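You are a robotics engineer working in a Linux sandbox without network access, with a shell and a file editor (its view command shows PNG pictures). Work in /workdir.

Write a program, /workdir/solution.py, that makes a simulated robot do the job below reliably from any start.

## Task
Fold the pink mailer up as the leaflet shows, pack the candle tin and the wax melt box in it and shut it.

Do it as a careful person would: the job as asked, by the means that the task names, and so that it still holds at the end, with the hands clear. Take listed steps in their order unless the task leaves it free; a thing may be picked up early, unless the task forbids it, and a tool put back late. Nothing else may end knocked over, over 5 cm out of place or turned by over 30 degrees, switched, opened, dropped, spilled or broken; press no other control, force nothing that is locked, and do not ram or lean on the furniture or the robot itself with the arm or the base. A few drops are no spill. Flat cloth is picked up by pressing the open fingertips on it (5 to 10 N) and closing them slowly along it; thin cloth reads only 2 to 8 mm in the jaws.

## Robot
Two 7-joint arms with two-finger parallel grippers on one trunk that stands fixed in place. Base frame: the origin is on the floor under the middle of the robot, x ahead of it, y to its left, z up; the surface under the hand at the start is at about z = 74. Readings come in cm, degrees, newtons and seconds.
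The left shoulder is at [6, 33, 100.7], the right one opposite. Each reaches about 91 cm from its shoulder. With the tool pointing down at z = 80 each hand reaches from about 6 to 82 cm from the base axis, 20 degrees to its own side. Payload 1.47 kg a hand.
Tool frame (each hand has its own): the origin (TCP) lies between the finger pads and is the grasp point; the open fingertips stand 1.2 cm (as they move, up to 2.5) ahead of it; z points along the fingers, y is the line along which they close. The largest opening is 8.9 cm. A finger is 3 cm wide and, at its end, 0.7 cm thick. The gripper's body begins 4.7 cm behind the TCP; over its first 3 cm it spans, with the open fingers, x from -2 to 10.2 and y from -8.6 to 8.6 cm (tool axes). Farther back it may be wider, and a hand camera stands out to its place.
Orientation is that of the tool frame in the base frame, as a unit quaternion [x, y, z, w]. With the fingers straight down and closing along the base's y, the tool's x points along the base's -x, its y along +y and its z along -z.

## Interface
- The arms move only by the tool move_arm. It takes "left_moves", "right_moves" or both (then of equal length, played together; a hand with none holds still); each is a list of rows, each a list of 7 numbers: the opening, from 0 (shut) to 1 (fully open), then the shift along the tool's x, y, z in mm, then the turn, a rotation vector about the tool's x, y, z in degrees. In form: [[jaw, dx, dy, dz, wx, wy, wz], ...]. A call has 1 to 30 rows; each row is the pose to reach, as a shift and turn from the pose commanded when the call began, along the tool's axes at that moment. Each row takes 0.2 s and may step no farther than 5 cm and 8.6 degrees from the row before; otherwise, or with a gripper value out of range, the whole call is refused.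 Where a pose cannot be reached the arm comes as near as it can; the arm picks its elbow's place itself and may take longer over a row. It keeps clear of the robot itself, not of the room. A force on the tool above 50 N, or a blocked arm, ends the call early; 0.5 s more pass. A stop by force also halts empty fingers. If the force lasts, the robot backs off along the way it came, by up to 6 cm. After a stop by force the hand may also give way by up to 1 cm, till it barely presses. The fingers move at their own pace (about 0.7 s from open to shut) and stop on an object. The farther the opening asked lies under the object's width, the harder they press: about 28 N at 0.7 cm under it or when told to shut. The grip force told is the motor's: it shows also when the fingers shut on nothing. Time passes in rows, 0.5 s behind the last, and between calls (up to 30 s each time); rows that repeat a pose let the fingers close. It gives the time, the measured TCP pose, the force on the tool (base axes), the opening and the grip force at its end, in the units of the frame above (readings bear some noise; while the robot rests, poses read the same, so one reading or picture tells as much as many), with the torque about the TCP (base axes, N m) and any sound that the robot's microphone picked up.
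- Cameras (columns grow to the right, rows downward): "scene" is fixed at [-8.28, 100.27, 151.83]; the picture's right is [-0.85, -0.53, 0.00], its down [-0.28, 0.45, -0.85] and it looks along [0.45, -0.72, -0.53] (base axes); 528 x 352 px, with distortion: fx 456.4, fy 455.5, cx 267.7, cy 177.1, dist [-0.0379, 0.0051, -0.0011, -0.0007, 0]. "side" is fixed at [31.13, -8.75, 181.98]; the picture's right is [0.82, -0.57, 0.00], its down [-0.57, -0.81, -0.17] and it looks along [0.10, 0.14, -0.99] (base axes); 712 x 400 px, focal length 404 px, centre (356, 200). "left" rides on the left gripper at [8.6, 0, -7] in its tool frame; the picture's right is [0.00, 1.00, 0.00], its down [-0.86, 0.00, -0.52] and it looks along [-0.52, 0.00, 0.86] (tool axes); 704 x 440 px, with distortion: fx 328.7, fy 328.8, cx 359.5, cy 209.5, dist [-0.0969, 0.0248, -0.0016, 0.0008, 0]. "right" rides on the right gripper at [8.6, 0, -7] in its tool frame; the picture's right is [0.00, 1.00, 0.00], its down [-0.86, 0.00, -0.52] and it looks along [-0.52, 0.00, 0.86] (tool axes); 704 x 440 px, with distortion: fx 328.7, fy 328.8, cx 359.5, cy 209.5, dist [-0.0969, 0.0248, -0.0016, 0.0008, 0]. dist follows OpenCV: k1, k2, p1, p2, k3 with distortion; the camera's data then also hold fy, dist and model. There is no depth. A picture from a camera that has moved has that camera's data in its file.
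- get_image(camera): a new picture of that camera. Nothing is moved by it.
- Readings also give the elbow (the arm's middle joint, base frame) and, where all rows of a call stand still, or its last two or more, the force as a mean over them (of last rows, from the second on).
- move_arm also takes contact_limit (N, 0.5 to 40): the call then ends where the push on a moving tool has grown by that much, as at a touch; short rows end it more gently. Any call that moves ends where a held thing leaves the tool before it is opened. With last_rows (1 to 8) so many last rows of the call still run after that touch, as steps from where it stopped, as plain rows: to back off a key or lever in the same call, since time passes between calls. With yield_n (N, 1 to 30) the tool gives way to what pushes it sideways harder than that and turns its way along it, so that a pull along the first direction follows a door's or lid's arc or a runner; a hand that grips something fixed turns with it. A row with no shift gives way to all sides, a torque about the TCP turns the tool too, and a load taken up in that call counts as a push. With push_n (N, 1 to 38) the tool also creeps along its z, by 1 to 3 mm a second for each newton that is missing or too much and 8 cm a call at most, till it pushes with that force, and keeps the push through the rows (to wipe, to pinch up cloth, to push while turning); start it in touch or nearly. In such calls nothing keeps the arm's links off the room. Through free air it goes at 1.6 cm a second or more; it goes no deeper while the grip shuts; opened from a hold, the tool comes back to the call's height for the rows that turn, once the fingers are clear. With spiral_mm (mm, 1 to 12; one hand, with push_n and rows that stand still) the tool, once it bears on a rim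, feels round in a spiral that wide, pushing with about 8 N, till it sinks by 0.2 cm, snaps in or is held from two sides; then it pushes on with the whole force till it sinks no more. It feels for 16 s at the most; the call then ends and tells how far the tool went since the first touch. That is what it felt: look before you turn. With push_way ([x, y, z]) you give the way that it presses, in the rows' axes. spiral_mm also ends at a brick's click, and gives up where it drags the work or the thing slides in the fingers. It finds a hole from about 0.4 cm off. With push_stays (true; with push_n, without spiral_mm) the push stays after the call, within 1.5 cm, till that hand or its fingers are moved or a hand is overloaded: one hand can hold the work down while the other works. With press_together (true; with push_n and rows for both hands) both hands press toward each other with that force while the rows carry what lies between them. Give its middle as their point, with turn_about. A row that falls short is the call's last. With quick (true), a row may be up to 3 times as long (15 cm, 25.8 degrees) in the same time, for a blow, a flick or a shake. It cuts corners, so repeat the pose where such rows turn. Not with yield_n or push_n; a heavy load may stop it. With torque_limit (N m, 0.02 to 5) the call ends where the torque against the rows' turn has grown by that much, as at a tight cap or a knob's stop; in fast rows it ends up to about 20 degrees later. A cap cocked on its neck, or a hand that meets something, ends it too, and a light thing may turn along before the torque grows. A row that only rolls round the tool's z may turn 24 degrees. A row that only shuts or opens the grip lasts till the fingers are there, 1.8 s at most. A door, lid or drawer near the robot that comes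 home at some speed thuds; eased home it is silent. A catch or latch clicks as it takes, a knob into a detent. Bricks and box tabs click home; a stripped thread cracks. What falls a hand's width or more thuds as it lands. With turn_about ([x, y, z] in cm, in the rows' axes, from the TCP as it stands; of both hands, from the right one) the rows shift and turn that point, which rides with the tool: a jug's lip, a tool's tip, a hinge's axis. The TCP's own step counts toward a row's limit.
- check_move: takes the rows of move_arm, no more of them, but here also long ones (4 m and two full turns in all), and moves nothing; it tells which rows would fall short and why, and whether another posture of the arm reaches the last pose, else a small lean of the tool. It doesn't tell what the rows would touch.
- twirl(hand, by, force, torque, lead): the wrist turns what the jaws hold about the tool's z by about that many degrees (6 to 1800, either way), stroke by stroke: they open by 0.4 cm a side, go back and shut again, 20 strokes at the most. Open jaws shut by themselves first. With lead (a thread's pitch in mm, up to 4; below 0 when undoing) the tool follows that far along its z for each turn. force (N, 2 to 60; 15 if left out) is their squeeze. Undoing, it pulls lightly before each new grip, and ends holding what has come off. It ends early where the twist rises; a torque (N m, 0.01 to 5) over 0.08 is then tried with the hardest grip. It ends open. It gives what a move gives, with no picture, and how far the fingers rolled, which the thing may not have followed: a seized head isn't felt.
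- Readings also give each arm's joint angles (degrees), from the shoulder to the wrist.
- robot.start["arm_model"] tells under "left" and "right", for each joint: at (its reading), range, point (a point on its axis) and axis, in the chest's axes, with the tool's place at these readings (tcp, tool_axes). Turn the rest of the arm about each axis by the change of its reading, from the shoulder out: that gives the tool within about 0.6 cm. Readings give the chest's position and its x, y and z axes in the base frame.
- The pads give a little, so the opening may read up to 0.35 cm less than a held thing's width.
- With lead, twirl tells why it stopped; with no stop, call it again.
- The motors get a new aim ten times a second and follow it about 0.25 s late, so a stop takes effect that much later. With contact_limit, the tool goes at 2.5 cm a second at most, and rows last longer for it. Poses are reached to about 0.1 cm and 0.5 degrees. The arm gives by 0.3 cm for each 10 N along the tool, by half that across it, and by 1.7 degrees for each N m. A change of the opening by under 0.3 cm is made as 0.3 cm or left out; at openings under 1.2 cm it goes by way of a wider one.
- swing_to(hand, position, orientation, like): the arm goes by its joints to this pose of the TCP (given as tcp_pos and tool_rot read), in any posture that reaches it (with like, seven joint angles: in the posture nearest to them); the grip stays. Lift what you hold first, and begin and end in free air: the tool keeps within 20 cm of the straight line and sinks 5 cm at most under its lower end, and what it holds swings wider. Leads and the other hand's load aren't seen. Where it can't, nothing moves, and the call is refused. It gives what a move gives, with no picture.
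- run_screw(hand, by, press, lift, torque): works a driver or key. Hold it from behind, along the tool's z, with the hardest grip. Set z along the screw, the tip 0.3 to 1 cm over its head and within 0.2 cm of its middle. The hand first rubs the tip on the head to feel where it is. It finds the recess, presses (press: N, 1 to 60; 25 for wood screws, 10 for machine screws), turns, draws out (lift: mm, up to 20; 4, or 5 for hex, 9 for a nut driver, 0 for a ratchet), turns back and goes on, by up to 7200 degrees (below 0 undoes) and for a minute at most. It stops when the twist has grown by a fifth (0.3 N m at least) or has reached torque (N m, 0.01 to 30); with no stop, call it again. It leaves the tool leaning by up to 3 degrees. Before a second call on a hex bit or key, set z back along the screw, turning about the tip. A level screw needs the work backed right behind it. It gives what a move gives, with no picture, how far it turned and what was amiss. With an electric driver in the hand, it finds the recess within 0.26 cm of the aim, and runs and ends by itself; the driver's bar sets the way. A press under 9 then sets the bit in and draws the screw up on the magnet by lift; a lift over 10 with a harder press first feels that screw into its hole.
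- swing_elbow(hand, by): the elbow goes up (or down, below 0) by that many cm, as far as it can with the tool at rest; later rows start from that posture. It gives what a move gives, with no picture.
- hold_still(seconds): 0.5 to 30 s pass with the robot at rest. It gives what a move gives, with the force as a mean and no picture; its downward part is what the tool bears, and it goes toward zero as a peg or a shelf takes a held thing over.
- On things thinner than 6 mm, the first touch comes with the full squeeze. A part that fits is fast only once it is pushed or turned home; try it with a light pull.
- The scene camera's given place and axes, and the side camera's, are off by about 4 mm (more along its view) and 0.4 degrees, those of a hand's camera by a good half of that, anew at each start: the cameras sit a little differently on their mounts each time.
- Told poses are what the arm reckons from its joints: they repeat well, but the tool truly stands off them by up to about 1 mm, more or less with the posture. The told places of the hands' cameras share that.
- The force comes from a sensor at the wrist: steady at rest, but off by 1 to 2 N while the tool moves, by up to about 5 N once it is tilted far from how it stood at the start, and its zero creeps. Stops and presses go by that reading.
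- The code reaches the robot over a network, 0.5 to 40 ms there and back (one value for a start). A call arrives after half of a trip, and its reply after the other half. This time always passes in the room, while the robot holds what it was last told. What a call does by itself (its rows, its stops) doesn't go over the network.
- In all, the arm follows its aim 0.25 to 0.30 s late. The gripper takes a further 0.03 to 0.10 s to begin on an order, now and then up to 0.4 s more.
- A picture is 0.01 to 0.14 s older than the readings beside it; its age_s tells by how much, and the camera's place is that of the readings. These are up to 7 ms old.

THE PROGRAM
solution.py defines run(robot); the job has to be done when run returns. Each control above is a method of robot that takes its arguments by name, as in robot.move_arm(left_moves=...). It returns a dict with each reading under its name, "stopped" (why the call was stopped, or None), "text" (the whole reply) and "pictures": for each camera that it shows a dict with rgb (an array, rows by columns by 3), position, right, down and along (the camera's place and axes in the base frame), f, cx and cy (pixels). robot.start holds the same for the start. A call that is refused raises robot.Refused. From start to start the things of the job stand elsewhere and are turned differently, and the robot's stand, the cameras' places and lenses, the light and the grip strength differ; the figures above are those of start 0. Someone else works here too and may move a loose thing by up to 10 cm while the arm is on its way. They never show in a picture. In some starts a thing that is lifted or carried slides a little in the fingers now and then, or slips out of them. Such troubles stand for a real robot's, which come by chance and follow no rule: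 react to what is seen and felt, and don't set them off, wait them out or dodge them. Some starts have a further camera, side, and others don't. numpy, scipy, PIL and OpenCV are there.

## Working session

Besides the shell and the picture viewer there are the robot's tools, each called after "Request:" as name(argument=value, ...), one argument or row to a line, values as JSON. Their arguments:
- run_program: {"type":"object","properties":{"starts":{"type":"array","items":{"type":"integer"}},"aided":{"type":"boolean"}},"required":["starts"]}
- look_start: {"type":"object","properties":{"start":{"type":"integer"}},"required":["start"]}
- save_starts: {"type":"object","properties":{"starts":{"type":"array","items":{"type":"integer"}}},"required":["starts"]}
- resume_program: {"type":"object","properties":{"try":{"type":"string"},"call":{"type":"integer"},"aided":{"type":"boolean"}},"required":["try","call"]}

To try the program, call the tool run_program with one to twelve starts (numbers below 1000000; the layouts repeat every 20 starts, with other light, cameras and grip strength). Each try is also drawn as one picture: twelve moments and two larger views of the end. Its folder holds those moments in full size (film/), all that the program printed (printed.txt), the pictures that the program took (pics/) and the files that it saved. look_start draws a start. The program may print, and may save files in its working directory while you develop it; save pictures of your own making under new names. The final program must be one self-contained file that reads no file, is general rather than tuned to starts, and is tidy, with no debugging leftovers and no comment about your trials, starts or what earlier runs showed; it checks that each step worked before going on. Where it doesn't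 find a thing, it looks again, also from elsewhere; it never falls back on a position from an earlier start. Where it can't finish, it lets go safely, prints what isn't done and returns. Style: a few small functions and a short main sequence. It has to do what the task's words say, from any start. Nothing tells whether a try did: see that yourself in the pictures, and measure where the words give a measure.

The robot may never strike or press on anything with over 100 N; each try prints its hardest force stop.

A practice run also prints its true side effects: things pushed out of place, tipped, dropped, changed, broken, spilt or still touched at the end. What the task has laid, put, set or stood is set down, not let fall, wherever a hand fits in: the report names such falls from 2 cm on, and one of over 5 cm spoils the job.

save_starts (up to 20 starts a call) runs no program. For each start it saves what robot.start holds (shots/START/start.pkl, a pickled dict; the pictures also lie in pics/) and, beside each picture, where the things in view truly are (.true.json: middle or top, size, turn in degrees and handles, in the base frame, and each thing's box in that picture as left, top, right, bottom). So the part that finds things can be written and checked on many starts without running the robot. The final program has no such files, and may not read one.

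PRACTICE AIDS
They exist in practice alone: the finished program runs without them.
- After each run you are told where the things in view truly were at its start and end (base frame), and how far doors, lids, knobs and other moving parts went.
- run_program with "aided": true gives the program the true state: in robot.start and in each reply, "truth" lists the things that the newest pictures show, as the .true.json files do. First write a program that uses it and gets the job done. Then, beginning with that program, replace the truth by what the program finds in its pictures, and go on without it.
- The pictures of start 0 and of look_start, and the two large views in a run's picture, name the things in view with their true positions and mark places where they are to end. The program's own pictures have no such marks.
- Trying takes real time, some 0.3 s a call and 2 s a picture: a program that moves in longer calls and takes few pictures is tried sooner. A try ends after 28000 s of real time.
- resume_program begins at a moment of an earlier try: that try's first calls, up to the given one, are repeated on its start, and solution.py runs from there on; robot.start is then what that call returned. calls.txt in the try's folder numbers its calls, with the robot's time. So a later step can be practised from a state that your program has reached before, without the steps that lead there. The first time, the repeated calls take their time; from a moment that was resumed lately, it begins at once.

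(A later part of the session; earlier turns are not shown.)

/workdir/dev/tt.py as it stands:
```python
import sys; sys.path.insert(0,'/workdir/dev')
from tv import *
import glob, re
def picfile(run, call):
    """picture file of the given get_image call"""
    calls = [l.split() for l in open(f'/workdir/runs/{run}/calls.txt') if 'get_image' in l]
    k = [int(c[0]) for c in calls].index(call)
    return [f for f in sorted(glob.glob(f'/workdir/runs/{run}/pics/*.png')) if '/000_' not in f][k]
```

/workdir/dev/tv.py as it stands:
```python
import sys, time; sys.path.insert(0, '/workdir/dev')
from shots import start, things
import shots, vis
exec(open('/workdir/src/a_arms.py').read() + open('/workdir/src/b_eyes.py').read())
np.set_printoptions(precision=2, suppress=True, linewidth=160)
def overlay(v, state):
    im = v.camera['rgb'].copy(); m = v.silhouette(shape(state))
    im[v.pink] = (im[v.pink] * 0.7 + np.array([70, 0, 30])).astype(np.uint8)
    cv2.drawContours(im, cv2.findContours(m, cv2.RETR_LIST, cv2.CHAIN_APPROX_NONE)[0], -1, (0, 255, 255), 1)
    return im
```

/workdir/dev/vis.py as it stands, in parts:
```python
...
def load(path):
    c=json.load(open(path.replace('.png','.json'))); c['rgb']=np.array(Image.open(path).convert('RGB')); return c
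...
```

```bash
cd /workdir && cat src/d_main.py; cat dev/spy.py; cat dev/nt.sh dev/lg.sh
```

```text
# ---------------------------------------------------------------- looking and checking

PLATFORM = 16.5     # x up to which the robot's own platform reaches
WORK_Y = 12.0       # the mailer is folded here, where both hands reach all of it


def azimuth(hand, point):
    return np.degrees(np.arctan2(point[1] - 33 * SIDE[hand], point[0] - 6))


class Job:
    """What is known of the table, the mailer and the goods."""

    def __init__(self, robot):
        self.arms, self.errors = Arms(robot), {h: np.zeros(6) for h in SIDE}
        self.state = search([View(p) for p in robot.start['pictures'].values()], dict.fromkeys(PANELS, 0.0))
        self.loose, self.goods, self.edge, self.station = set(), {}, None, None

    @property
    def M(self):
        return Frame(*(self.state[k] for k in PLACE))

    def view(self, hand):
        return View(self.arms.picture(hand), self.errors[hand])

    def lookout(self, hand, yaw):
        """The hand's place above its side of the mailer. At yaw 90 its camera is inward, at 270 outward."""
        s, M = SIDE[hand], self.M
        F = Frame(np.clip(M.x, 37, 47), np.clip(M.y, 5, 16), np.clip(M.yaw, -10, 10))
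        return Pose(F(-2, 20 * s, 26), F.R @ tool(yaw * s, 0, 12 * s), OPEN)

    def face(self, **yaws):
        """Turns hands at their lookouts, elbow up."""
        for hand, yaw in yaws.items():
            goal, now = self.lookout(hand, yaw), self.arms.pose[hand]
            if rows_between(now, goal, 3) > 1 or abs(self.arms.joints(hand)[2]) > 25:
                aside = SIDE[hand] * azimuth(hand, goal.p)
                self.arms.swing(hand, goal, [-aside, 5, 0, 120, 0, 60, yaw - aside - 180])

    def withdraw(self):
        """Lifts the hands off the work and brings them to their lookouts."""
        paths = {}
        for hand, now in self.arms.pose.items():
            yaw = SIDE[hand] * np.degrees(np.arctan2(-now.R[0, 1], now.R[1, 1]))
            paths[hand] = [now.by(max(0, TABLE + 21 - now.p[2]) * Z),
                           self.lookout(hand, np.clip((yaw + 30) % 360 - 30, 30, 290))]
        self.arms.move(paths)

    def let_go(self):
        """Sets down what the right hand carries and opens the jaws that grip something."""
        arms = self.arms
        if arms.grip('right') > 10 and arms.opening('right') > 1.6:
            arms.feel('right', (TABLE + 2 - arms.pose['right'].p[2]) * Z)
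        arms.move({h: [arms.pose[h].by(0.5 * Z).jaws(min(OPEN, arms.opening(h) + 1.5 * (arms.grip(h) > 3)))] * 3
                   for h in SIDE})

    def look(self, expected=None):
        """Measures the mailer, with a closer look at what is expected to have changed."""
        self.withdraw()
        self.face(left=270, right=270)
        expected = expected or {}
        self.loose |= set(expected) - set(PLACE)
        self.state = measure([self.view(h) for h in SIDE], self.state, expected, self.loose)

    def until(self, done, step, look, tries=3):
        """Repeats a step until a look shows that it has worked."""
        for _ in range(tries):
            if done():
                return
            try:
                step()
            except Trouble as trouble:
                print(f'Setback: {trouble}')
                self.let_go()
            look()
        if not done():
            raise Trouble('a step failed again and again')

    def bend(self, least, step, expected, tries=3):
        """Repeats a step, with the mailer at its station, until its creases have the least angle."""
        def at_station():
            self.bring(self.station, 2.2)
            step(self.M)

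        self.until(lambda: all(self.state[crease] >= least for crease in expected), at_station,
                   partial(self.look, expected), tries)

    def bring(self, goal, slack):
        """Tows the mailer to goal unless it is about there."""
        def step():
            self.face(right=90)
            tow(self.arms, self.M, self.state['front wall'], goal)

        self.until(lambda: np.linalg.norm(self.M(0, 0) - goal(0, 0)) < slack and abs(self.M.yaw - goal.yaw) < 3 * slack,
                   step, partial(self.look, {'x': goal.x, 'y': goal.y, 'yaw': goal.yaw}))

    def peer(self, good):
        """Looks for a thing inside the box; gives its place in the box's frame or None."""
        self.face(right=30)
        for v in (0, 3, -3):
            self.arms.go('right', Pose(self.M(-3, v, 22), self.M.R @ tool(0), OPEN))
            found = good.find(self.view('right'), 0.3)
            if found and (np.abs(self.M.local(found(0, 0))) < [5, 8, 1]).all():
                return tuple(self.M.local(found(0, 0))[:2])
        return None

    def seek(self, good):
        """Looks for a thing on the table from one side after the other."""
        self.withdraw()
        for hand in ('right', 'left'):
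            for yaw in (30, 150, 270, 90, 210):
                self.face(**{hand: yaw})
                self.goods[good] = good.find(self.view(hand), 0)
                if self.goods[good]:
                    return
        raise Trouble(f'the {good.name} is nowhere to be seen')

    def hover(self, good):
        """Comes down over the thing, looking on the way. Gives its frame if it stays in sight."""
        F = good.turned(self.goods[good], azimuth('right', self.goods[good](0, 0)) + good.heading)
        self.withdraw()
        self.face(right=max(0, -F.yaw))
        for height in (15, 5):
            self.arms.go('right', good.grip(F, F.width, height).jaws(OPEN))
            seen = self.goods[good] = good.find(self.view('right'), 0)
            if not seen or np.linalg.norm(seen(0, 0) - F(0, 0)) > 3:
                return None
            F = good.turned(seen, F.yaw)
        return F

    def pick(self, good):
        """Grips the thing where it is now. Gives its frame."""
        for _ in range(4):
            if not self.goods.get(good):
                self.seek(good)
            F = self.hover(good)
            if F:
                take(self.arms, good, F)
                return F
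        raise Trouble(f'the {good.name} is not where it was seen')


# ---------------------------------------------------------------- the steps

def survey(job):
    """Finds the mailer, the table's edge and the goods, and with them how the hand cameras sit."""
    views = []
    for yaw in (30, 150, 270):
        job.face(left=yaw, right=yaw)
        views += [job.view(hand) for hand in ('right', 'left')]
    job.state = refine(views, search(views, job.state), [], list(job.errors.values()))
    if match(views, job.state) < 0.9:
        raise Trouble('no flat mailer is to be seen')
    job.edge = table_edge(views)
    for good in (TIN, WAX):
        job.goods[good] = next(filter(None, (good.find(view, 0) for view in views)), None)
        if not job.goods[good]:
            job.seek(good)


def box_station(job):
    return Frame(max(41.3, job.edge + 6.5), WORK_Y, 0)


def make_room(job):
    """Moves goods that lie where the hands will fold to a bare spot beside the lid."""
    M = box_station(job)

    def clearance(point):
        u, v, _ = M.local(point)
        return min(max(u - 11.5, -33 - v), max(u - 31, -20 - v))

    def park(good):
        def room(spot):
            free = np.linalg.norm(taken - spot, axis=1).min()
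            return min(clearance(spot) - good.radius, free - 6.5, 1) - 0.01 * np.linalg.norm(spot - M(12, -20))

        job.withdraw()
        job.face(right=30)
        job.arms.go('right', Pose(M(9, -29, 26), tool(0), OPEN))
        taken = clutter(job.view('right'))
        spot = max((M(u, v) for u in np.arange(9, 67 - M.x) for v in range(-40, -22)), key=room)
        carry(job.arms, good, job.pick(good), [Frame(*spot[:2], -20)], 3.4)

    def look_for(good):
        job.goods[good] = good.find(job.view('right'), 0)
        if not job.goods[good]:
            job.seek(good)

    for good in (TIN, WAX):
        job.until(lambda: clearance(job.goods[good](0, 0)) > good.radius - 1, partial(park, good),
                  partial(look_for, good), tries=4)
    job.look()


def fold_front_wall(job):
    """The flat card offers no grip, so the front wall is first slid out over the table's edge."""
    least, most = 0.9, min(2.6, job.edge - PLATFORM - 1.9)
    goal = Frame(job.edge + 12.5 - (least + most) / 2, WORK_Y, 0)

    def overhangs():
        M = job.M
        return job.state['front wall'] > 13 or (
            least < job.edge - M(-12.5, -3.2)[0] < most and abs(M.y - goal.y) < 3 and abs(M.yaw) < 4)

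    def step():
        job.until(overhangs, lambda: drag(job.arms, job.M, goal), job.look, tries=10)
        job.face(right=90)
        hold(job.arms, 'left', job.M(2.5, 5.5, 0.3), job.M.R @ tool(270, 30), 18)
        raise_front(job.arms, job.M, job.state['front wall'] * (job.state['front wall'] > 13))

    job.until(lambda: job.state['front wall'] > 68, step, partial(job.look, {'front wall': 80}), tries=4)
    x = np.clip(41.3, job.edge + 2, job.edge + 14.5)
    job.station = Frame(x, np.interp(x, [41.3, 42], [WORK_Y, WORK_Y + 5]), np.interp(x, [34.5, 39.5], [-15, 0]))
    job.bring(job.station, 1.0)


def loosen_inner_walls(job):
    """Lifts the inner walls' edges off the table while there is still room to rock the hand."""
    for side, s in SIDE.items():
        def step(M):
            job.face(left=180)
            if side == 'right':
                job.arms.go('right', job.lookout('right', 270).by(-20 * Y))
            prise(job.arms, 'left', M.sub(0, 16.91 * s, -90 * s), 6.74, 180 + 90 * s)

        job.bend(10, step, {f'{side} inner wall': 17}, tries=5)


def fold_back_wall(job):
    def loosen_tuck(M):
        angle = job.state['tuck flap'] * (job.state['tuck flap'] > 3)
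        job.face(left=90)
        prise(job.arms, 'left', M.sub(23.51, 0, 180), 6.24, 270, angle, 45 if angle else 26, 2)

    def step():
        if job.state['back wall'] < 10:
            job.bend(27, loosen_tuck, {'tuck flap': 20}, tries=8)
        job.face(left=90, right=180)
        hold(job.arms, 'right', job.M(2.5, -14.5, 0.3), job.M.R @ tool(180, 0, -30))
        raise_back(job.arms, job.M, job.state['back wall'], job.state['back wall'] + job.state['tuck flap'] - 2)

    job.until(lambda: job.state['back wall'] > 62, step, partial(job.look, {'back wall': 77, 'lid': 0, 'tuck flap': 2}))
    job.station = box_station(job)


def fold_ears(job):
    """The left ears go farther in: their side wall comes last, when the end walls stand upright."""
    for hand, top, rest in (('left', 160, 88), ('right', 140, 77)):
        def step(M):
            s = SIDE[hand]
            job.face(left=90 if hand == 'left' else 270, right=90 if hand == 'right' else 270)
            hold(job.arms, OTHER[hand], M(0, -4.5 * s, 0.3), M.R @ tool(90 * s, 0, -12 * s))
            for end, name in ((1, 'back'), (-1, 'front')):
                if job.state[f'{hand} {name} ear'] < 60:
                    bend_ear(job.arms, hand, M, end, job.state[name + ' wall'], top)

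        job.bend(60, step, {f'{hand} front ear': rest, f'{hand} back ear': rest})


def fold_side_walls(job):
    """While the first wall is rolled over its ears, the other hand pulls the end walls upright."""
    def step(hand, M):
        arms, state, wall = job.arms, job.state, SideWall(job.arms, hand, M)
        job.face(**{hand: 30, OTHER[hand]: 270 if hand == 'right' else 30})
        if hand == 'right':
            hold(arms, 'left', M(0, 5.5, 0.3), M.R @ tool(270, 0, 12))
        else:
            clamp(arms, 'right', M)
        outer = state[hand + ' outer wall']
        if outer > 38:
            wall.catch(outer)
        else:
            wall.lift(outer * (outer > 6), max(17, state[hand + ' inner wall']))
        if hand == 'right':
            pull_upright(arms, 'left', M, state['front wall'], state['back wall'])
        wall.roll()
        hidden = {f'{hand} {part}' for part in ('wall top', 'inner wall', 'front ear', 'back ear')}
        state.update(dict.fromkeys([*hidden, 'front wall', 'back wall'], 90))
        job.loose -= hidden
        wall.lock()
        if hand == 'left':
            arms.go('right', *[arms.pose['right'].jaws(2.7)] * 2)

    for hand in ('right', 'left'):
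        job.bend(80, partial(step, hand), {hand + ' outer wall': 90})
    job.state.update({'front wall': 90, 'back wall': 89, 'left outer wall': 90, 'right outer wall': 90})
    job.loose = {'lid', 'tuck flap'}


def pack(job):
    """The fingers only fit in the middle of the box, so the tin goes there first and is pushed aside."""
    inside = {}

    def put(good, u, v):
        F, M = job.pick(good), job.M
        aside = M.sub(-1.7, min(-22, M.local(F(0, 0))[1]), 0)
        carry(job.arms, good, F, [aside, M.sub(min(u, 0.8), v, 0), M.sub(u, v, 0)], 9.5)

    def stow_tin():
        if inside.get(TIN):
            shove(job.arms, job.M, *inside[TIN], 1 if inside[TIN][1] > -0.7 else -1)
        else:
            put(TIN, 2.3, 0.3)

    def check(good):
        job.look()
        inside[good], job.goods[good] = job.peer(good), None

    job.until(lambda: inside.get(TIN) and abs(inside[TIN][1]) > 4.6, stow_tin, partial(check, TIN), tries=7)
    job.until(lambda: inside.get(WAX), partial(put, WAX, -0.5, -0.6 * np.sign(inside[TIN][1])),
              partial(check, WAX), tries=4)
    job.look()


def fold_lid_flaps(job):
    def tuck(M):
        brace(job.arms, 'left', M)
        bend_tuck(job.arms, 'right', M, job.state['lid'], job.state['tuck flap'])

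    def wing(hand, M):
        job.face(right=270 if hand == 'right' else 90)
        seize_front(job.arms, OTHER[hand], M, 90)
        bend_wing(job.arms, hand, M, job.state['lid'])
        release_front(job.arms, OTHER[hand])

    job.bend(42, tuck, {'tuck flap': 56})
    for hand in ('right', 'left'):
        job.bend(85, partial(wing, hand), {hand + ' lid wing': 94})


def shut(job):
    def step():
        brace(job.arms, 'right', job.M)
        shut_lid(job.arms, 'left', job.M, job.state['lid'], job.state['tuck flap'])

    job.bring(job.station, 2.2)
    job.loose = set()
    job.until(lambda: job.state['lid'] > 84, step, partial(job.look, {'lid': 90, 'tuck flap': 90}))


STEPS = {'finding the things': survey, 'making room': make_room, 'the front wall': fold_front_wall,
         'loosening the inner walls': loosen_inner_walls, 'the back wall': fold_back_wall, 'the ears': fold_ears,
         'the side walls': fold_side_walls, 'packing': pack, 'the wings and the tuck flap': fold_lid_flaps,
         'shutting the lid': shut}


def run(robot):
    job, todo = Job(robot), dict(STEPS)
    try:
        for name, step in STEPS.items():
            step(job)
            del todo[name]
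        print('The mailer is folded, packed and shut.')
    except Trouble as trouble:
        print(f'Stopping: {trouble}. Not done: {", ".join(todo)}.')
        with suppress(Trouble):
            job.let_go()
            job.withdraw()


# ---- DEBUG
import pickle, time
np.set_printoptions(precision=2, suppress=True, linewidth=200)
LOG, NOTE = open('log.txt', 'w'), open('notes.txt', 'w')
_print = print
def print(*a): _print(*a); note(*a)
def note(*a):
    for f in (LOG, NOTE): _print(f'[{SPY.n}]', *a, file=f, flush=True)
def short(n): return ''.join(w[0] for w in n.split()).upper() if n != 'lid' else 'lid'
class Spy:
    def __init__(s, r): s.r, s.start, s.Refused, s.n, s.truth, s.t, s.pics = r, r.start, r.Refused, 0, {}, 0, []
    def __getattr__(s, name):
        def call(**kw):
            import traceback
            who = '/'.join(f.name for f in traceback.extract_stack()[:-1] if f.name not in ('f', 'call', '_run_module_as_main', '_run_code', 'run', '_run', '<module>', '<lambda>', 'go', 'move', 'send', 'until', 'step', 'at_station', 'bend'))[-50:]
            r = getattr(s.r, name)(**kw); s.n += 1; s.t = r.get('time', s.t)
            if name == 'get_image':
                s.pics.append((s.n, kw['camera']))
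                for t in r.get('truth', []): s.truth[t['name'].replace('pink mailer ', '')] = t
                return r
            s.truth = {}
            odd = ' | '.join(l for l in r['text'].split('\n') if 'out of reach' in l or not l.startswith(('time', 'left', 'right', 'chest', 'taken', 'hardest press', 'stops so far')))
            odd = odd.replace("the force on the tool changed by as much as was asked; the commanded pose now lies on the row's line, as far along as the tool got", 'touch').replace("the commanded pose is now the measured one", "")[:170]
            LOG.write(f'{s.n} {name} {who} t={s.t} {odd}\n')
            for h in SIDE:
                if h + '_moves' in kw or kw.get('hand') == h or name == 'hold_still' or np.linalg.norm(r[h + '_force']) > 3:
                    LOG.write(f'   {h[0]} p={np.array(r[h + "_tcp_pos"])} F={np.array(r.get(h + "_mean force", r[h + "_force"]))} o={r[h + "_opening"]} g={r[h + "_grasp_force"]} q={np.round(r[h + "_joint angles"]).astype(int)}\n')
            if odd and 'touch' not in odd and 'held thing' not in odd: note(who.split('/')[-1], odd)
            LOG.flush()
            return r
        return call
def true_state():
    T = SPY.truth; m = T.get('pink mailer')
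    if not m: return {}
    c = np.array(m['centre'][:2]); ys = [m['yaw'] + 90]
    for n, t in T.items():
        if n.endswith('outer wall'): d = (np.array(t['pivot'][:2]) - c) * (1 if n[0] == 'l' else -1); ys.append(np.degrees(np.arctan2(d[1], d[0])) - 90)
    return {'x': c[0], 'y': c[1], 'yaw': np.mean(ys), **{n: t['now'] for n, t in T.items() if 'now' in t}}
LOOKS = []
_look = Job.look
def look(job, expected=None):
    before = dict(job.state); _look(job, expected); T = true_state(); S = job.state
    LOOKS.append(dict(pics=SPY.pics[-2:], before=before, expected=expected or {}, loose=set(job.loose), truth=T, errors=job.errors, got=dict(S))); pickle.dump(LOOKS, open('looks.pkl', 'wb'))
    if not T: return note('look', ' '.join(f'{short(k) if k not in PLACE else k}={S[k]:.1f}' for k in PLACE + sorted(job.loose)))
    bad = [k for k in T if k in S and abs(S[k] - T[k]) > {'x': 0.6, 'y': 0.6, 'yaw': 3}.get(k, 9)]
    note(f"({T['x']:.1f},{T['y']:.1f},{T['yaw']:.1f}) e({S['x']-T['x']:.1f},{S['y']-T['y']:.1f},{S['yaw']-T['yaw']:.1f})",
         *[f'{short(k)}={T[k]:.0f}/{S[k]:.0f}' for k in PANELS if k in T and (k in (expected or {}) or abs(S[k] - T[k]) > 4)], *(['FIXED', *map(short, bad)] if bad and HELP else []))
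    if HELP: S.update({k: T[k] for k in bad})
Job.look = look
def spy_find(good):
    def find(view, floor):
        F = good.find(view, floor); t = SPY.truth.get(good.name)
        if F and t: note(good.name[:3], t['centre'], t.get('yaw'), f"e({F.x - t['centre'][0]:.2f},{F.y - t['centre'][1]:.2f}" + (f",{(F.yaw - t['yaw'] + 90) % 180 - 90:.0f}) w{F.width}" if good.symmetry > 1 else ')'))
        elif F or t: note(good.name[:3], 'seen' if F else 'unseen', F and (round(F.x, 1), round(F.y, 1)), t and t['centre'])
        return F
    return good._replace(find=find)
TIN, WAX = spy_find(TIN), spy_find(WAX)
_run = run
def run(robot):
    global SPY
    SPY = Spy(robot); names = list(STEPS)
    def wrap(k, step):
        def f(job):
            if k == FIRST and SAVED:
                job.errors, job.state, job.loose, job.edge, st, g = pickle.loads(SAVED)
                job.station = st and Frame(*st); job.goods = {good: g.get(good.name) and Sighting(*g[good.name], 5.4 if good is TIN else 4.6) for good in (TIN, WAX)}
            step(job); fr = lambda F: F and (F.x, F.y, F.yaw)
            pickle.dump((job.errors, job.state, job.loose, job.edge, fr(job.station), {g.name: fr(F) for g, F in job.goods.items()}), open(f'job{k}.pkl', 'wb'))
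            note(f'== {k} done t={SPY.t:.0f}', f'edge {job.edge:.2f}' if k == 0 else '')
        return f
    for k, n in enumerate(names):
        if FIRST <= k <= LAST: STEPS[n] = wrap(k, STEPS[n])
        else: del STEPS[n]
    if SAVED: robot.start.setdefault('pictures', {})
    _run(SPY)
cut -c1-200 /workdir/runs/$1/notes.txt | sed 's/the force on the tool passed its limit at/F>/; s/(the readings are from after the stop);.*//' | grep -v "^\[[0-9]*\] \(can\|wax\)"
# lg.sh run from to
awk -v a=$2 -v b=$3 '/^[0-9]+ /{n=$1} n>=a && n<=b' /workdir/runs/$1/log.txt | sed 's/the force on the tool passed its limit at/F>/; s/(the readings are from after the stop);.*//; s/move_arm //; s/  */ /g; s/\[ /[/g; s@^\([0-9]*\) .*/\([a-z_]*/[a-z_]*\) t=@\1 \2 t=@' | cut -c1-190
```

```bash
cd /workdir && for s in 8 9 17 19; do echo "--- $s"; cut -c1-160 runs/064_start$s/notes.txt; done; echo --- 16; tail -30 runs/064_start16/notes.txt | cut -c1-160; cat dev/ev.py; cat /tmp/t1.py
```

```text
--- 8
[12] can [36.3, -13.2, 75.3] -56.0 e(-0.10,-0.05)
[12] wax [52.3, -5.0, 75.0] -87.0 e(0.20,-0.10,-1) w4.6
[12] == 0 done t=16 edge 19.90
[20] can [36.3, -13.2, 75.3] -56.0 e(0.00,0.00)
[22] can unseen None [36.3, -13.2, 75.3]
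[25] can [36.3, -13.2, 75.3] -56.0 e(-0.10,-0.05)
[29] can [36.3, -13.2, 75.3] -56.0 e(0.00,0.00)
[31] can unseen None [36.3, -13.2, 75.3]
[34] can [36.3, -13.2, 75.3] -56.0 e(-0.10,-0.05)
[38] can [36.3, -13.2, 75.3] -56.0 e(0.00,0.00)
[40] can unseen None [36.3, -13.2, 75.3]
[43] can [36.3, -13.2, 75.3] -56.0 e(-0.10,-0.05)
[47] can [36.3, -13.2, 75.3] -56.0 e(0.00,0.00)
[49] can unseen None [36.3, -13.2, 75.3]
[49] Setback: the candle tin is not where it was seen
[51] can unseen None [36.3, -13.2, 75.3]
[54] can [36.3, -13.2, 75.3] -56.0 e(0.00,-0.05)
[61] can [36.3, -13.2, 75.3] -56.0 e(0.00,0.00)
[63] can unseen None [36.3, -13.2, 75.3]
[66] can [36.3, -13.2, 75.3] -56.0 e(-0.10,-0.05)
[70] can [36.3, -13.2, 75.3] -56.0 e(0.00,0.00)
[72] can unseen None [36.3, -13.2, 75.3]
[75] can [36.3, -13.2, 75.3] -56.0 e(-0.05,-0.05)
[79] can [36.3, -13.2, 75.3] -56.0 e(0.00,0.00)
[81] can unseen None [36.3, -13.2, 75.3]
[84] can [36.3, -13.2, 75.3] -56.0 e(-0.10,-0.05)
[88] can [36.3, -13.2, 75.3] -56.0 e(0.00,-0.05)
[90] can unseen None [36.3, -13.2, 75.3]
[90] Setback: the candle tin is not where it was seen
[92] can unseen None [36.3, -13.2, 75.3]
[95] can [36.3, -13.2, 75.3] -56.0 e(-0.10,-0.05)
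[102] can [36.3, -13.2, 75.3] -56.0 e(0.00,0.00)
[104] can unseen None [36.3, -13.2, 75.3]
[107] can [36.3, -13.2, 75.3] -56.0 e(-0.10,-0.05)
[111] can [36.3, -13.2, 75.3] -56.0 e(0.00,-0.05)
[113] can unseen None [36.3, -13.2, 75.3]
[116] can [36.3, -13.2, 75.3] -56.0 e(-0.10,-0.05)
[120] can [36.3, -13.2, 75.3] -56.0 e(0.00,0.00)
[122] can unseen None [36.3, -13.2, 75.3]
[125] can [36.3, -13.2, 75.3] -56.0 e(-0.10,-0.05)
[129] can [36.3, -13.2, 75.3] -56.0 e(0.00,-0.05)
[131] can unseen None [36.3, -13.2, 75.3]
[131] Setback: the candle tin is not where it was seen
[133] can unseen None [36.3, -13.2, 75.3]
[136] can [36.3, -13.2, 75.3] -56.0 e(-0.10,-0.05)
[143] can [36.3, -13.2, 75.3] -56.0 e(0.00,0.00)
[145] can unseen None [36.3, -13.2, 75.3]
[148] can [36.3, -13.2, 75.3] -56.0 e(-0.10,-0.05)
[152] can [36.3, -13.2, 75.3] -56.0 e(0.00,0.00)
[154] can unseen None [36.3, -13.2, 75.3]
[157] can [36.3, -13.2, 75.3] -56.0 e(-0.10,-0.05)
[161] can [36.3, -13.2, 75.3] -56.0 e(-0.05,-0.05)
[163] can unseen None [36.3, -13.2, 75.3]
[166] can [36.3, -13.2, 75.3] -56.0 e(-0.10,-0.05)
[170] can [36.3, -13.2, 75.3] -56.0 e(0.00,-0.05)
[172] can unseen None [36.3, -13.2, 75.3]
[172] Setback: the candle tin is not where it was seen
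[174] can unseen None [36.3, -13.2, 75.3]
[177] can [36.3, -13.2, 75.3] -56.0 e(-0.10,-0.05)
[177] Stopping: a step failed again and again. Not done: making room, the front wall, loosening the inner walls, the back wall, the ears, the side walls, packin
--- 9
[12] can [43.9, -16.3, 75.3] 21.0 e(-0.20,-0.10)
[12] wax [65.0, -4.6, 75.0] -135.0 e(0.10,-0.20,-5) w4.6
[12] == 0 done t=17 edge 24.90
[20] can [43.9, -16.3, 75.3] 21.0 e(-0.05,-0.10)
[22] can unseen None [43.9, -16.3, 75.3]
[25] can [43.9, -16.3, 75.3] 21.0 e(-0.25,-0.20)
[29] can [43.9, -16.3, 75.3] 21.0 e(-0.10,-0.10)
[31] can unseen None [43.9, -16.3, 75.3]
[34] can [43.9, -16.3, 75.3] 21.0 e(-0.20,-0.15)
[38] can [43.9, -16.3, 75.3] 21.0 e(0.00,-0.05)
[40] can unseen None [43.9, -16.3, 75.3]
[43] can [43.9, -16.3, 75.3] 21.0 e(-0.15,-0.30)
[47] can [43.9, -16.3, 75.3] 21.0 e(-0.05,-0.05)
[49] can unseen None [43.9, -16.3, 75.3]
[49] Setback: the candle tin is not where it was seen
[51] can unseen None [43.9, -16.3, 75.3]
[54] can [43.9, -16.3, 75.3] 21.0 e(-0.30,-0.20)
[61] can [43.9, -16.3, 75.3] 21.0 e(-0.10,-0.05)
[63] can unseen None [43.9, -16.3, 75.3]
[66] can [43.9, -16.3, 75.3] 21.0 e(-0.15,-0.20)
[70] can [43.9, -16.3, 75.3] 21.0 e(-0.05,-0.05)
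[72] can unseen None [43.9, -16.3, 75.3]
[75] can [43.9, -16.3, 75.3] 21.0 e(-0.15,-0.20)
[79] can [43.9, -16.3, 75.3] 21.0 e(-0.05,-0.10)
[81] can unseen None [43.9, -16.3, 75.3]
[84] can [43.9, -16.3, 75.3] 21.0 e(-0.20,-0.15)
[88] can [43.9, -16.3, 75.3] 21.0 e(-0.05,-0.05)
[90] can unseen None [43.9, -16.3, 75.3]
[90] Setback: the candle tin is not where it was seen
[92] can unseen None [43.9, -16.3, 75.3]
[95] can [43.9, -16.3, 75.3] 21.0 e(-0.15,-0.20)
[102] can [43.9, -16.3, 75.3] 21.0 e(-0.05,-0.10)
[104] can unseen None [43.9, -16.3, 75.3]
[107] can [43.9, -16.3, 75.3] 21.0 e(-0.35,-0.20)
[111] can [43.9, -16.3, 75.3] 21.0 e(-0.05,-0.10)
[113] can unseen None [43.9, -16.3, 75.3]
[116] can [43.9, -16.3, 75.3] 21.0 e(-0.20,-0.15)
[120] can [43.9, -16.3, 75.3] 21.0 e(0.00,-0.05)
[122] can unseen None [43.9, -16.3, 75.3]
[125] can [43.9, -16.3, 75.3] 21.0 e(-0.20,-0.15)
[129] can [43.9, -16.3, 75.3] 21.0 e(0.00,-0.10)
[131] can unseen None [43.9, -16.3, 75.3]
[131] Setback: the candle tin is not where it was seen
[133] can unseen None [43.9, -16.3, 75.3]
[136] can [43.9, -16.3, 75.3] 21.0 e(-0.25,-0.15)
[143] can [43.9, -16.3, 75.3] 21.0 e(0.00,-0.10)
[145] can unseen None [43.9, -16.3, 75.3]
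[148] can [43.9, -16.3, 75.3] 21.0 e(-0.20,-0.20)
[152] can [43.9, -16.3, 75.3] 21.0 e(-0.05,-0.10)
[154] can unseen None [43.9, -16.3, 75.3]
[157] can [43.9, -16.3, 75.3] 21.0 e(-0.10,-0.15)
[161] can [43.9, -16.3, 75.3] 21.0 e(0.00,-0.10)
[163] can unseen None [43.9, -16.3, 75.3]
[166] can [43.9, -16.3, 75.3] 21.0 e(-0.15,-0.10)
[170] can [43.9, -16.3, 75.3] 21.0 e(0.05,-0.05)
[172] can unseen None [43.9, -16.3, 75.3]
[172] Setback: the candle tin is not where it was seen
[174] can unseen None [43.9, -16.3, 75.3]
[177] can [43.9, -16.3, 75.3] 21.0 e(-0.25,-0.20)
[177] Stopping: a step failed again and again. Not done: making room, the front wall, loosening the inner walls, the back wall, the ears, the side walls, packin
--- 17
[12] can [46.8, -12.0, 75.3] 165.0 e(-0.20,0.00)
[12] wax [61.0, -11.0, 75.0] 42.0 e(0.05,-0.20,2) w4.6
[12] == 0 done t=16 edge 29.85
[20] can [46.8, -12.0, 75.3] 165.0 e(-0.10,0.05)
[22] can unseen None [46.8, -12.0, 75.3]
[25] can [46.8, -12.0, 75.3] 165.0 e(-0.25,-0.05)
[29] can [46.8, -12.0, 75.3] 165.0 e(-0.10,0.05)
[31] can unseen None [46.8, -12.0, 75.3]
[34] can [46.8, -12.0, 75.3] 165.0 e(-0.25,-0.05)
[38] can [46.8, -12.0, 75.3] 165.0 e(-0.10,0.05)
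[40] can unseen None [46.8, -12.0, 75.3]
[43] can [46.8, -12.0, 75.3] 165.0 e(-0.20,-0.05)
[47] can [46.8, -12.0, 75.3] 165.0 e(-0.10,0.05)
[49] can unseen None [46.8, -12.0, 75.3]
[49] Setback: the candle tin is not where it was seen
[51] can unseen None [46.8, -12.0, 75.3]
[54] can [46.8, -12.0, 75.3] 165.0 e(-0.25,-0.05)
[61] can [46.8, -12.0, 75.3] 165.0 e(-0.10,0.05)
[63] can unseen None [46.8, -12.0, 75.3]
[66] can [46.8, -12.0, 75.3] 165.0 e(-0.25,-0.05)
[70] can [46.8, -12.0, 75.3] 165.0 e(-0.05,0.10)
[72] can unseen None [46.8, -12.0, 75.3]
[75] can [46.8, -12.0, 75.3] 165.0 e(-0.25,-0.05)
[79] can [46.8, -12.0, 75.3] 165.0 e(-0.10,0.10)
[81] can unseen None [46.8, -12.0, 75.3]
[84] can [46.8, -12.0, 75.3] 165.0 e(-0.15,0.05)
[88] can [46.8, -12.0, 75.3] 165.0 e(-0.10,0.05)
[90] can unseen None [46.8, -12.0, 75.3]
[90] Setback: the candle tin is not where it was seen
[92] can unseen None [46.8, -12.0, 75.3]
[95] can [46.8, -12.0, 75.3] 165.0 e(-0.25,-0.05)
[102] can [46.8, -12.0, 75.3] 165.0 e(-0.10,0.05)
[104] can unseen None [46.8, -12.0, 75.3]
[107] can [46.8, -12.0, 75.3] 165.0 e(-0.25,-0.05)
[111] can [46.8, -12.0, 75.3] 165.0 e(-0.10,0.10)
[113] can unseen None [46.8, -12.0, 75.3]
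[116] can [46.8, -12.0, 75.3] 165.0 e(-0.20,0.00)
[120] can [46.8, -12.0, 75.3] 165.0 e(-0.10,0.05)
[122] can unseen None [46.8, -12.0, 75.3]
[125] can [46.8, -12.0, 75.3] 165.0 e(-0.25,-0.05)
[129] can [46.8, -12.0, 75.3] 165.0 e(-0.10,0.05)
[131] can unseen None [46.8, -12.0, 75.3]
[131] Setback: the candle tin is not where it was seen
[133] can unseen None [46.8, -12.0, 75.3]
[136] can [46.8, -12.0, 75.3] 165.0 e(-0.25,-0.05)
[143] can [46.8, -12.0, 75.3] 165.0 e(-0.10,0.05)
[145] can unseen None [46.8, -12.0, 75.3]
[148] can [46.8, -12.0, 75.3] 165.0 e(-0.25,-0.05)
[152] can [46.8, -12.0, 75.3] 165.0 e(-0.10,0.05)
[154] can unseen None [46.8, -12.0, 75.3]
[157] can [46.8, -12.0, 75.3] 165.0 e(-0.25,-0.05)
[161] can [46.8, -12.0, 75.3] 165.0 e(-0.10,0.05)
[163] can unseen None [46.8, -12.0, 75.3]
[166] can [46.8, -12.0, 75.3] 165.0 e(-0.20,0.00)
[170] can [46.8, -12.0, 75.3] 165.0 e(-0.10,0.05)
[172] can unseen None [46.8, -12.0, 75.3]
[172] Setback: the candle tin is not where it was seen
[174] can unseen None [46.8, -12.0, 75.3]
[177] can [46.8, -12.0, 75.3] 165.0 e(-0.25,-0.05)
[177] Stopping: a step failed again and again. Not done: making room, the front wall, loosening the inner walls, the back wall, the ears, the side walls, packin
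--- 19
[12] can [33.5, -20.5, 75.3] -38.0 e(0.00,0.15)
[12] wax [53.2, -18.7, 75.0] -15.0 e(0.05,-0.10,-1) w4.6
[12] == 0 done t=17 edge 24.95
[20] can [33.5, -20.5, 75.3] -38.0 e(-0.10,0.05)
[22] can unseen None [33.5, -20.5, 75.3]
[25] can [33.5, -20.5, 75.3] -38.0 e(-0.10,0.15)
[29] can [33.5, -20.5, 75.3] -38.0 e(-0.05,0.05)
[31] can unseen None [33.5, -20.5, 75.3]
[34] can [33.5, -20.5, 75.3] -38.0 e(-0.10,0.15)
[38] can [33.5, -20.5, 75.3] -38.0 e(0.00,0.10)
[40] can unseen None [33.5, -20.5, 75.3]
[43] can [33.5, -20.5, 75.3] -38.0 e(-0.10,0.15)
[47] can [33.5, -20.5, 75.3] -38.0 e(-0.10,0.05)
[49] can unseen None [33.5, -20.5, 75.3]
[49] Setback: the candle tin is not where it was seen
[51] can unseen None [33.5, -20.5, 75.3]
[54] can [33.5, -20.5, 75.3] -38.0 e(-0.10,0.15)
[61] can [33.5, -20.5, 75.3] -38.0 e(-0.05,0.10)
[63] can unseen None [33.5, -20.5, 75.3]
[66] can [33.5, -20.5, 75.3] -38.0 e(0.00,0.15)
[70] can [33.5, -20.5, 75.3] -38.0 e(0.00,0.10)
[72] can unseen None [33.5, -20.5, 75.3]
[75] can [33.5, -20.5, 75.3] -38.0 e(-0.10,0.15)
[79] can [33.5, -20.5, 75.3] -38.0 e(0.00,0.05)
[81] can unseen None [33.5, -20.5, 75.3]
[84] can [33.5, -20.5, 75.3] -38.0 e(-0.10,0.15)
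[88] can [33.5, -20.5, 75.3] -38.0 e(0.00,0.05)
[90] can unseen None [33.5, -20.5, 75.3]
[90] Setback: the candle tin is not where it was seen
[92] can unseen None [33.5, -20.5, 75.3]
[95] can [33.5, -20.5, 75.3] -38.0 e(0.00,0.15)
[102] can [33.5, -20.5, 75.3] -38.0 e(0.00,0.05)
[104] can unseen None [33.5, -20.5, 75.3]
[107] can [33.5, -20.5, 75.3] -38.0 e(-0.10,0.15)
[111] can [33.5, -20.5, 75.3] -38.0 e(-0.10,0.05)
[113] can unseen None [33.5, -20.5, 75.3]
[116] can [33.5, -20.5, 75.3] -38.0 e(0.00,0.15)
[120] can [33.5, -20.5, 75.3] -38.0 e(-0.10,0.05)
[122] can unseen None [33.5, -20.5, 75.3]
[125] can [33.5, -20.5, 75.3] -38.0 e(0.00,0.15)
[129] can [33.5, -20.5, 75.3] -38.0 e(-0.05,0.05)
[131] can unseen None [33.5, -20.5, 75.3]
[131] Setback: the candle tin is not where it was seen
[133] can unseen None [33.5, -20.5, 75.3]
[136] can [33.5, -20.5, 75.3] -38.0 e(0.00,0.15)
[143] can [33.5, -20.5, 75.3] -38.0 e(-0.05,0.05)
[145] can unseen None [33.5, -20.5, 75.3]
[148] can [33.5, -20.5, 75.3] -38.0 e(0.00,0.15)
[152] can [33.5, -20.5, 75.3] -38.0 e(-0.05,0.05)
[154] can unseen None [33.5, -20.5, 75.3]
[157] can [33.5, -20.5, 75.3] -38.0 e(-0.20,0.15)
[161] can [33.5, -20.5, 75.3] -38.0 e(0.00,0.10)
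[163] can unseen None [33.5, -20.5, 75.3]
[166] can [33.5, -20.5, 75.3] -38.0 e(-0.10,0.15)
[170] can [33.5, -20.5, 75.3] -38.0 e(-0.10,0.05)
[172] can unseen None [33.5, -20.5, 75.3]
[172] Setback: the candle tin is not where it was seen
[174] can unseen None [33.5, -20.5, 75.3]
[177] can [33.5, -20.5, 75.3] -38.0 e(0.00,0.15)
[177] Stopping: a step failed again and again. Not done: making room, the front wall, loosening the inner walls, the back wall, the ears, the side walls, packin
--- 16
[480] can unseen None [31.8, -26.0, 75.3]
[483] can [31.8, -26.0, 75.3] 49.0 e(0.20,0.10)
[487] can [31.8, -26.0, 75.3] 49.0 e(0.10,0.05)
[489] can unseen None [31.8, -26.0, 75.3]
[492] can [31.8, -26.0, 75.3] 49.0 e(0.20,0.10)
[496] can [31.8, -26.0, 75.3] 49.0 e(0.05,0.05)
[498] can unseen None [31.8, -26.0, 75.3]
[498] Setback: the candle tin is not where it was seen
[504] (40.7,12.3,1.4) e(0.2,0.1,0.1) LIW=86/90 RWT=85/90
[507] can unseen None [31.8, -26.0, 75.3]
[509] can unseen None [31.8, -26.0, 75.3]
[511] can unseen None [31.8, -26.0, 75.3]
[513] can [31.8, -26.0, 75.3] 49.0 e(0.25,0.15)
[517] can [31.8, -26.0, 75.3] 49.0 e(0.05,0.00)
[519] can unseen None [31.8, -26.0, 75.3]
[522] can [31.8, -26.0, 75.3] 49.0 e(0.20,0.15)
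[526] can [31.8, -26.0, 75.3] 49.0 e(0.10,0.05)
[528] can unseen None [31.8, -26.0, 75.3]
[531] can [31.8, -26.0, 75.3] 49.0 e(0.30,0.25)
[535] can [31.8, -26.0, 75.3] 49.0 e(0.05,0.05)
[537] can unseen None [31.8, -26.0, 75.3]
[540] can [31.8, -26.0, 75.3] 49.0 e(0.20,0.15)
[544] can [31.8, -26.0, 75.3] 49.0 e(0.10,0.05)
[546] can unseen None [31.8, -26.0, 75.3]
[546] Setback: the candle tin is not where it was seen
[552] (40.7,12.3,1.4) e(0.2,0.1,0.1) LIW=86/90 RWT=85/90
[555] can unseen None [31.8, -26.0, 75.3]
[557] can unseen None [31.8, -26.0, 75.3]
[559] can unseen None [31.8, -26.0, 75.3]
[559] Stopping: a step failed again and again. Not done: packing, the wings and the tuck flap, shutting the lid.
"""offline check of calibration + measure on recorded looks: ev.py mode run..."""
import sys; sys.path.insert(0,'/workdir/dev')
import os; os.environ['OMP_NUM_THREADS']='1'; os.environ['OPENBLAS_NUM_THREADS']='1'
from tt import *
import tv, pickle
cv2.setNumThreads(1)
from multiprocessing import Pool
def short(n): return ''.join(w[0] for w in n.split()).upper() if n != 'lid' else 'lid'
def calib(run):
    calls = [l.split() for l in open(f'/workdir/runs/{run}/calls.txt') if 'get_image' in l][:6]
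    errors = {h: np.zeros(NERR) for h in SIDE}
    views = []
    for c in calls:
        f = picfile(run, int(c[0])); h = 'left' if 'left' in f else 'right'
        views.append(View(vis.load(f), errors[h]))
    st = refine(views, search(views, dict.fromkeys(PANELS, 0.0)), [], list(errors.values()))
    return errors, st, views
NERR = len(View.__init__.__defaults__[0])
def one(run):
    errors, st, _ = calib(run); out = []; E = []
    for l in pickle.load(open(f'/workdir/runs/{run}/looks.pkl', 'rb')):
        T = l['truth']
        if not T: continue
        views = [View(vis.load(picfile(run, c)), errors[h]) for c, h in l['pics']]
        if MODE == 'refine': S = refine(views, {**l['got'], **T}, sorted(l['loose']))
        else: S = measure(views, l['before'], l['expected'], LOOSE(l))
        E.append([S[k] - T[k] for k in PLACE])
        bad = [f'{short(k)}={T[k]:.0f}/{S[k]:.0f}' for k in sorted(LOOSE(l)) if k in T and abs(S[k] - T[k]) > 5]
        if bad: out.append(f'[{l["pics"][-1][0]}] ' + ' '.join(bad))
    E = np.array(E)
    return f'{run} mean {E.mean(0)} max {np.abs(E).max(0)} {errors["left"]} {errors["right"]}\n    ' + ' '.join(out), E
LOOSE = lambda l: l['loose']
MODE = sys.argv[1] if len(sys.argv) > 1 else ''
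if __name__ == '__main__':
    runs = sys.argv[2:] or [f'056_start{s}' for s in (0,1,2,4,5,6,7,10,15)]
    R = Pool(min(len(runs), os.cpu_count())).map(one, runs)
    for t, _ in R: print(t)
    print('rms', np.sqrt((np.vstack([e for _, e in R]) ** 2).mean(0)))
import sys; sys.path.insert(0,'/workdir/dev')
from ev import *
def job(a):
    run,c,f=a
    v=View(vis.load(f)); t=find_tin(v,0); w=find_wax(v,0)
    return run,c,f.split('_')[-1][0],t and (round(t.x,1),round(t.y,1)), w and (round(w.x,1),round(w.y,1),round(w.yaw%180),w.width)
J=[]
for run,lo,hi in (('056_start1',0,40),('056_start1',228,262),('056_start8',0,60)):
    calls=[int(l.split()[0]) for l in open(f'/workdir/runs/{run}/calls.txt') if 'get_image' in l]
    J+=[(run,c,picfile(run,c)) for c in calls if lo<=c<=hi]
for r in Pool(2).map(job,J): print(*[str(x).replace('np.float64','') for x in r])
```

```bash
cd /workdir && cat > /tmp/m.py <<'E'
import sys; sys.path.insert(0,'/workdir/dev')
from ev import *
ims=[vis.load(picfile(r,c))['rgb'] for r,c in (('064_start8',20),('064_start8',22),('064_start9',22),('064_start17',22))]
im=np.vstack([np.hstack(ims[:2]),np.hstack(ims[2:])])
cv2.imwrite('/workdir/v/a.png',im[...,::-1])
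E
python3 /tmp/m.py
```

```text
(no output)
```

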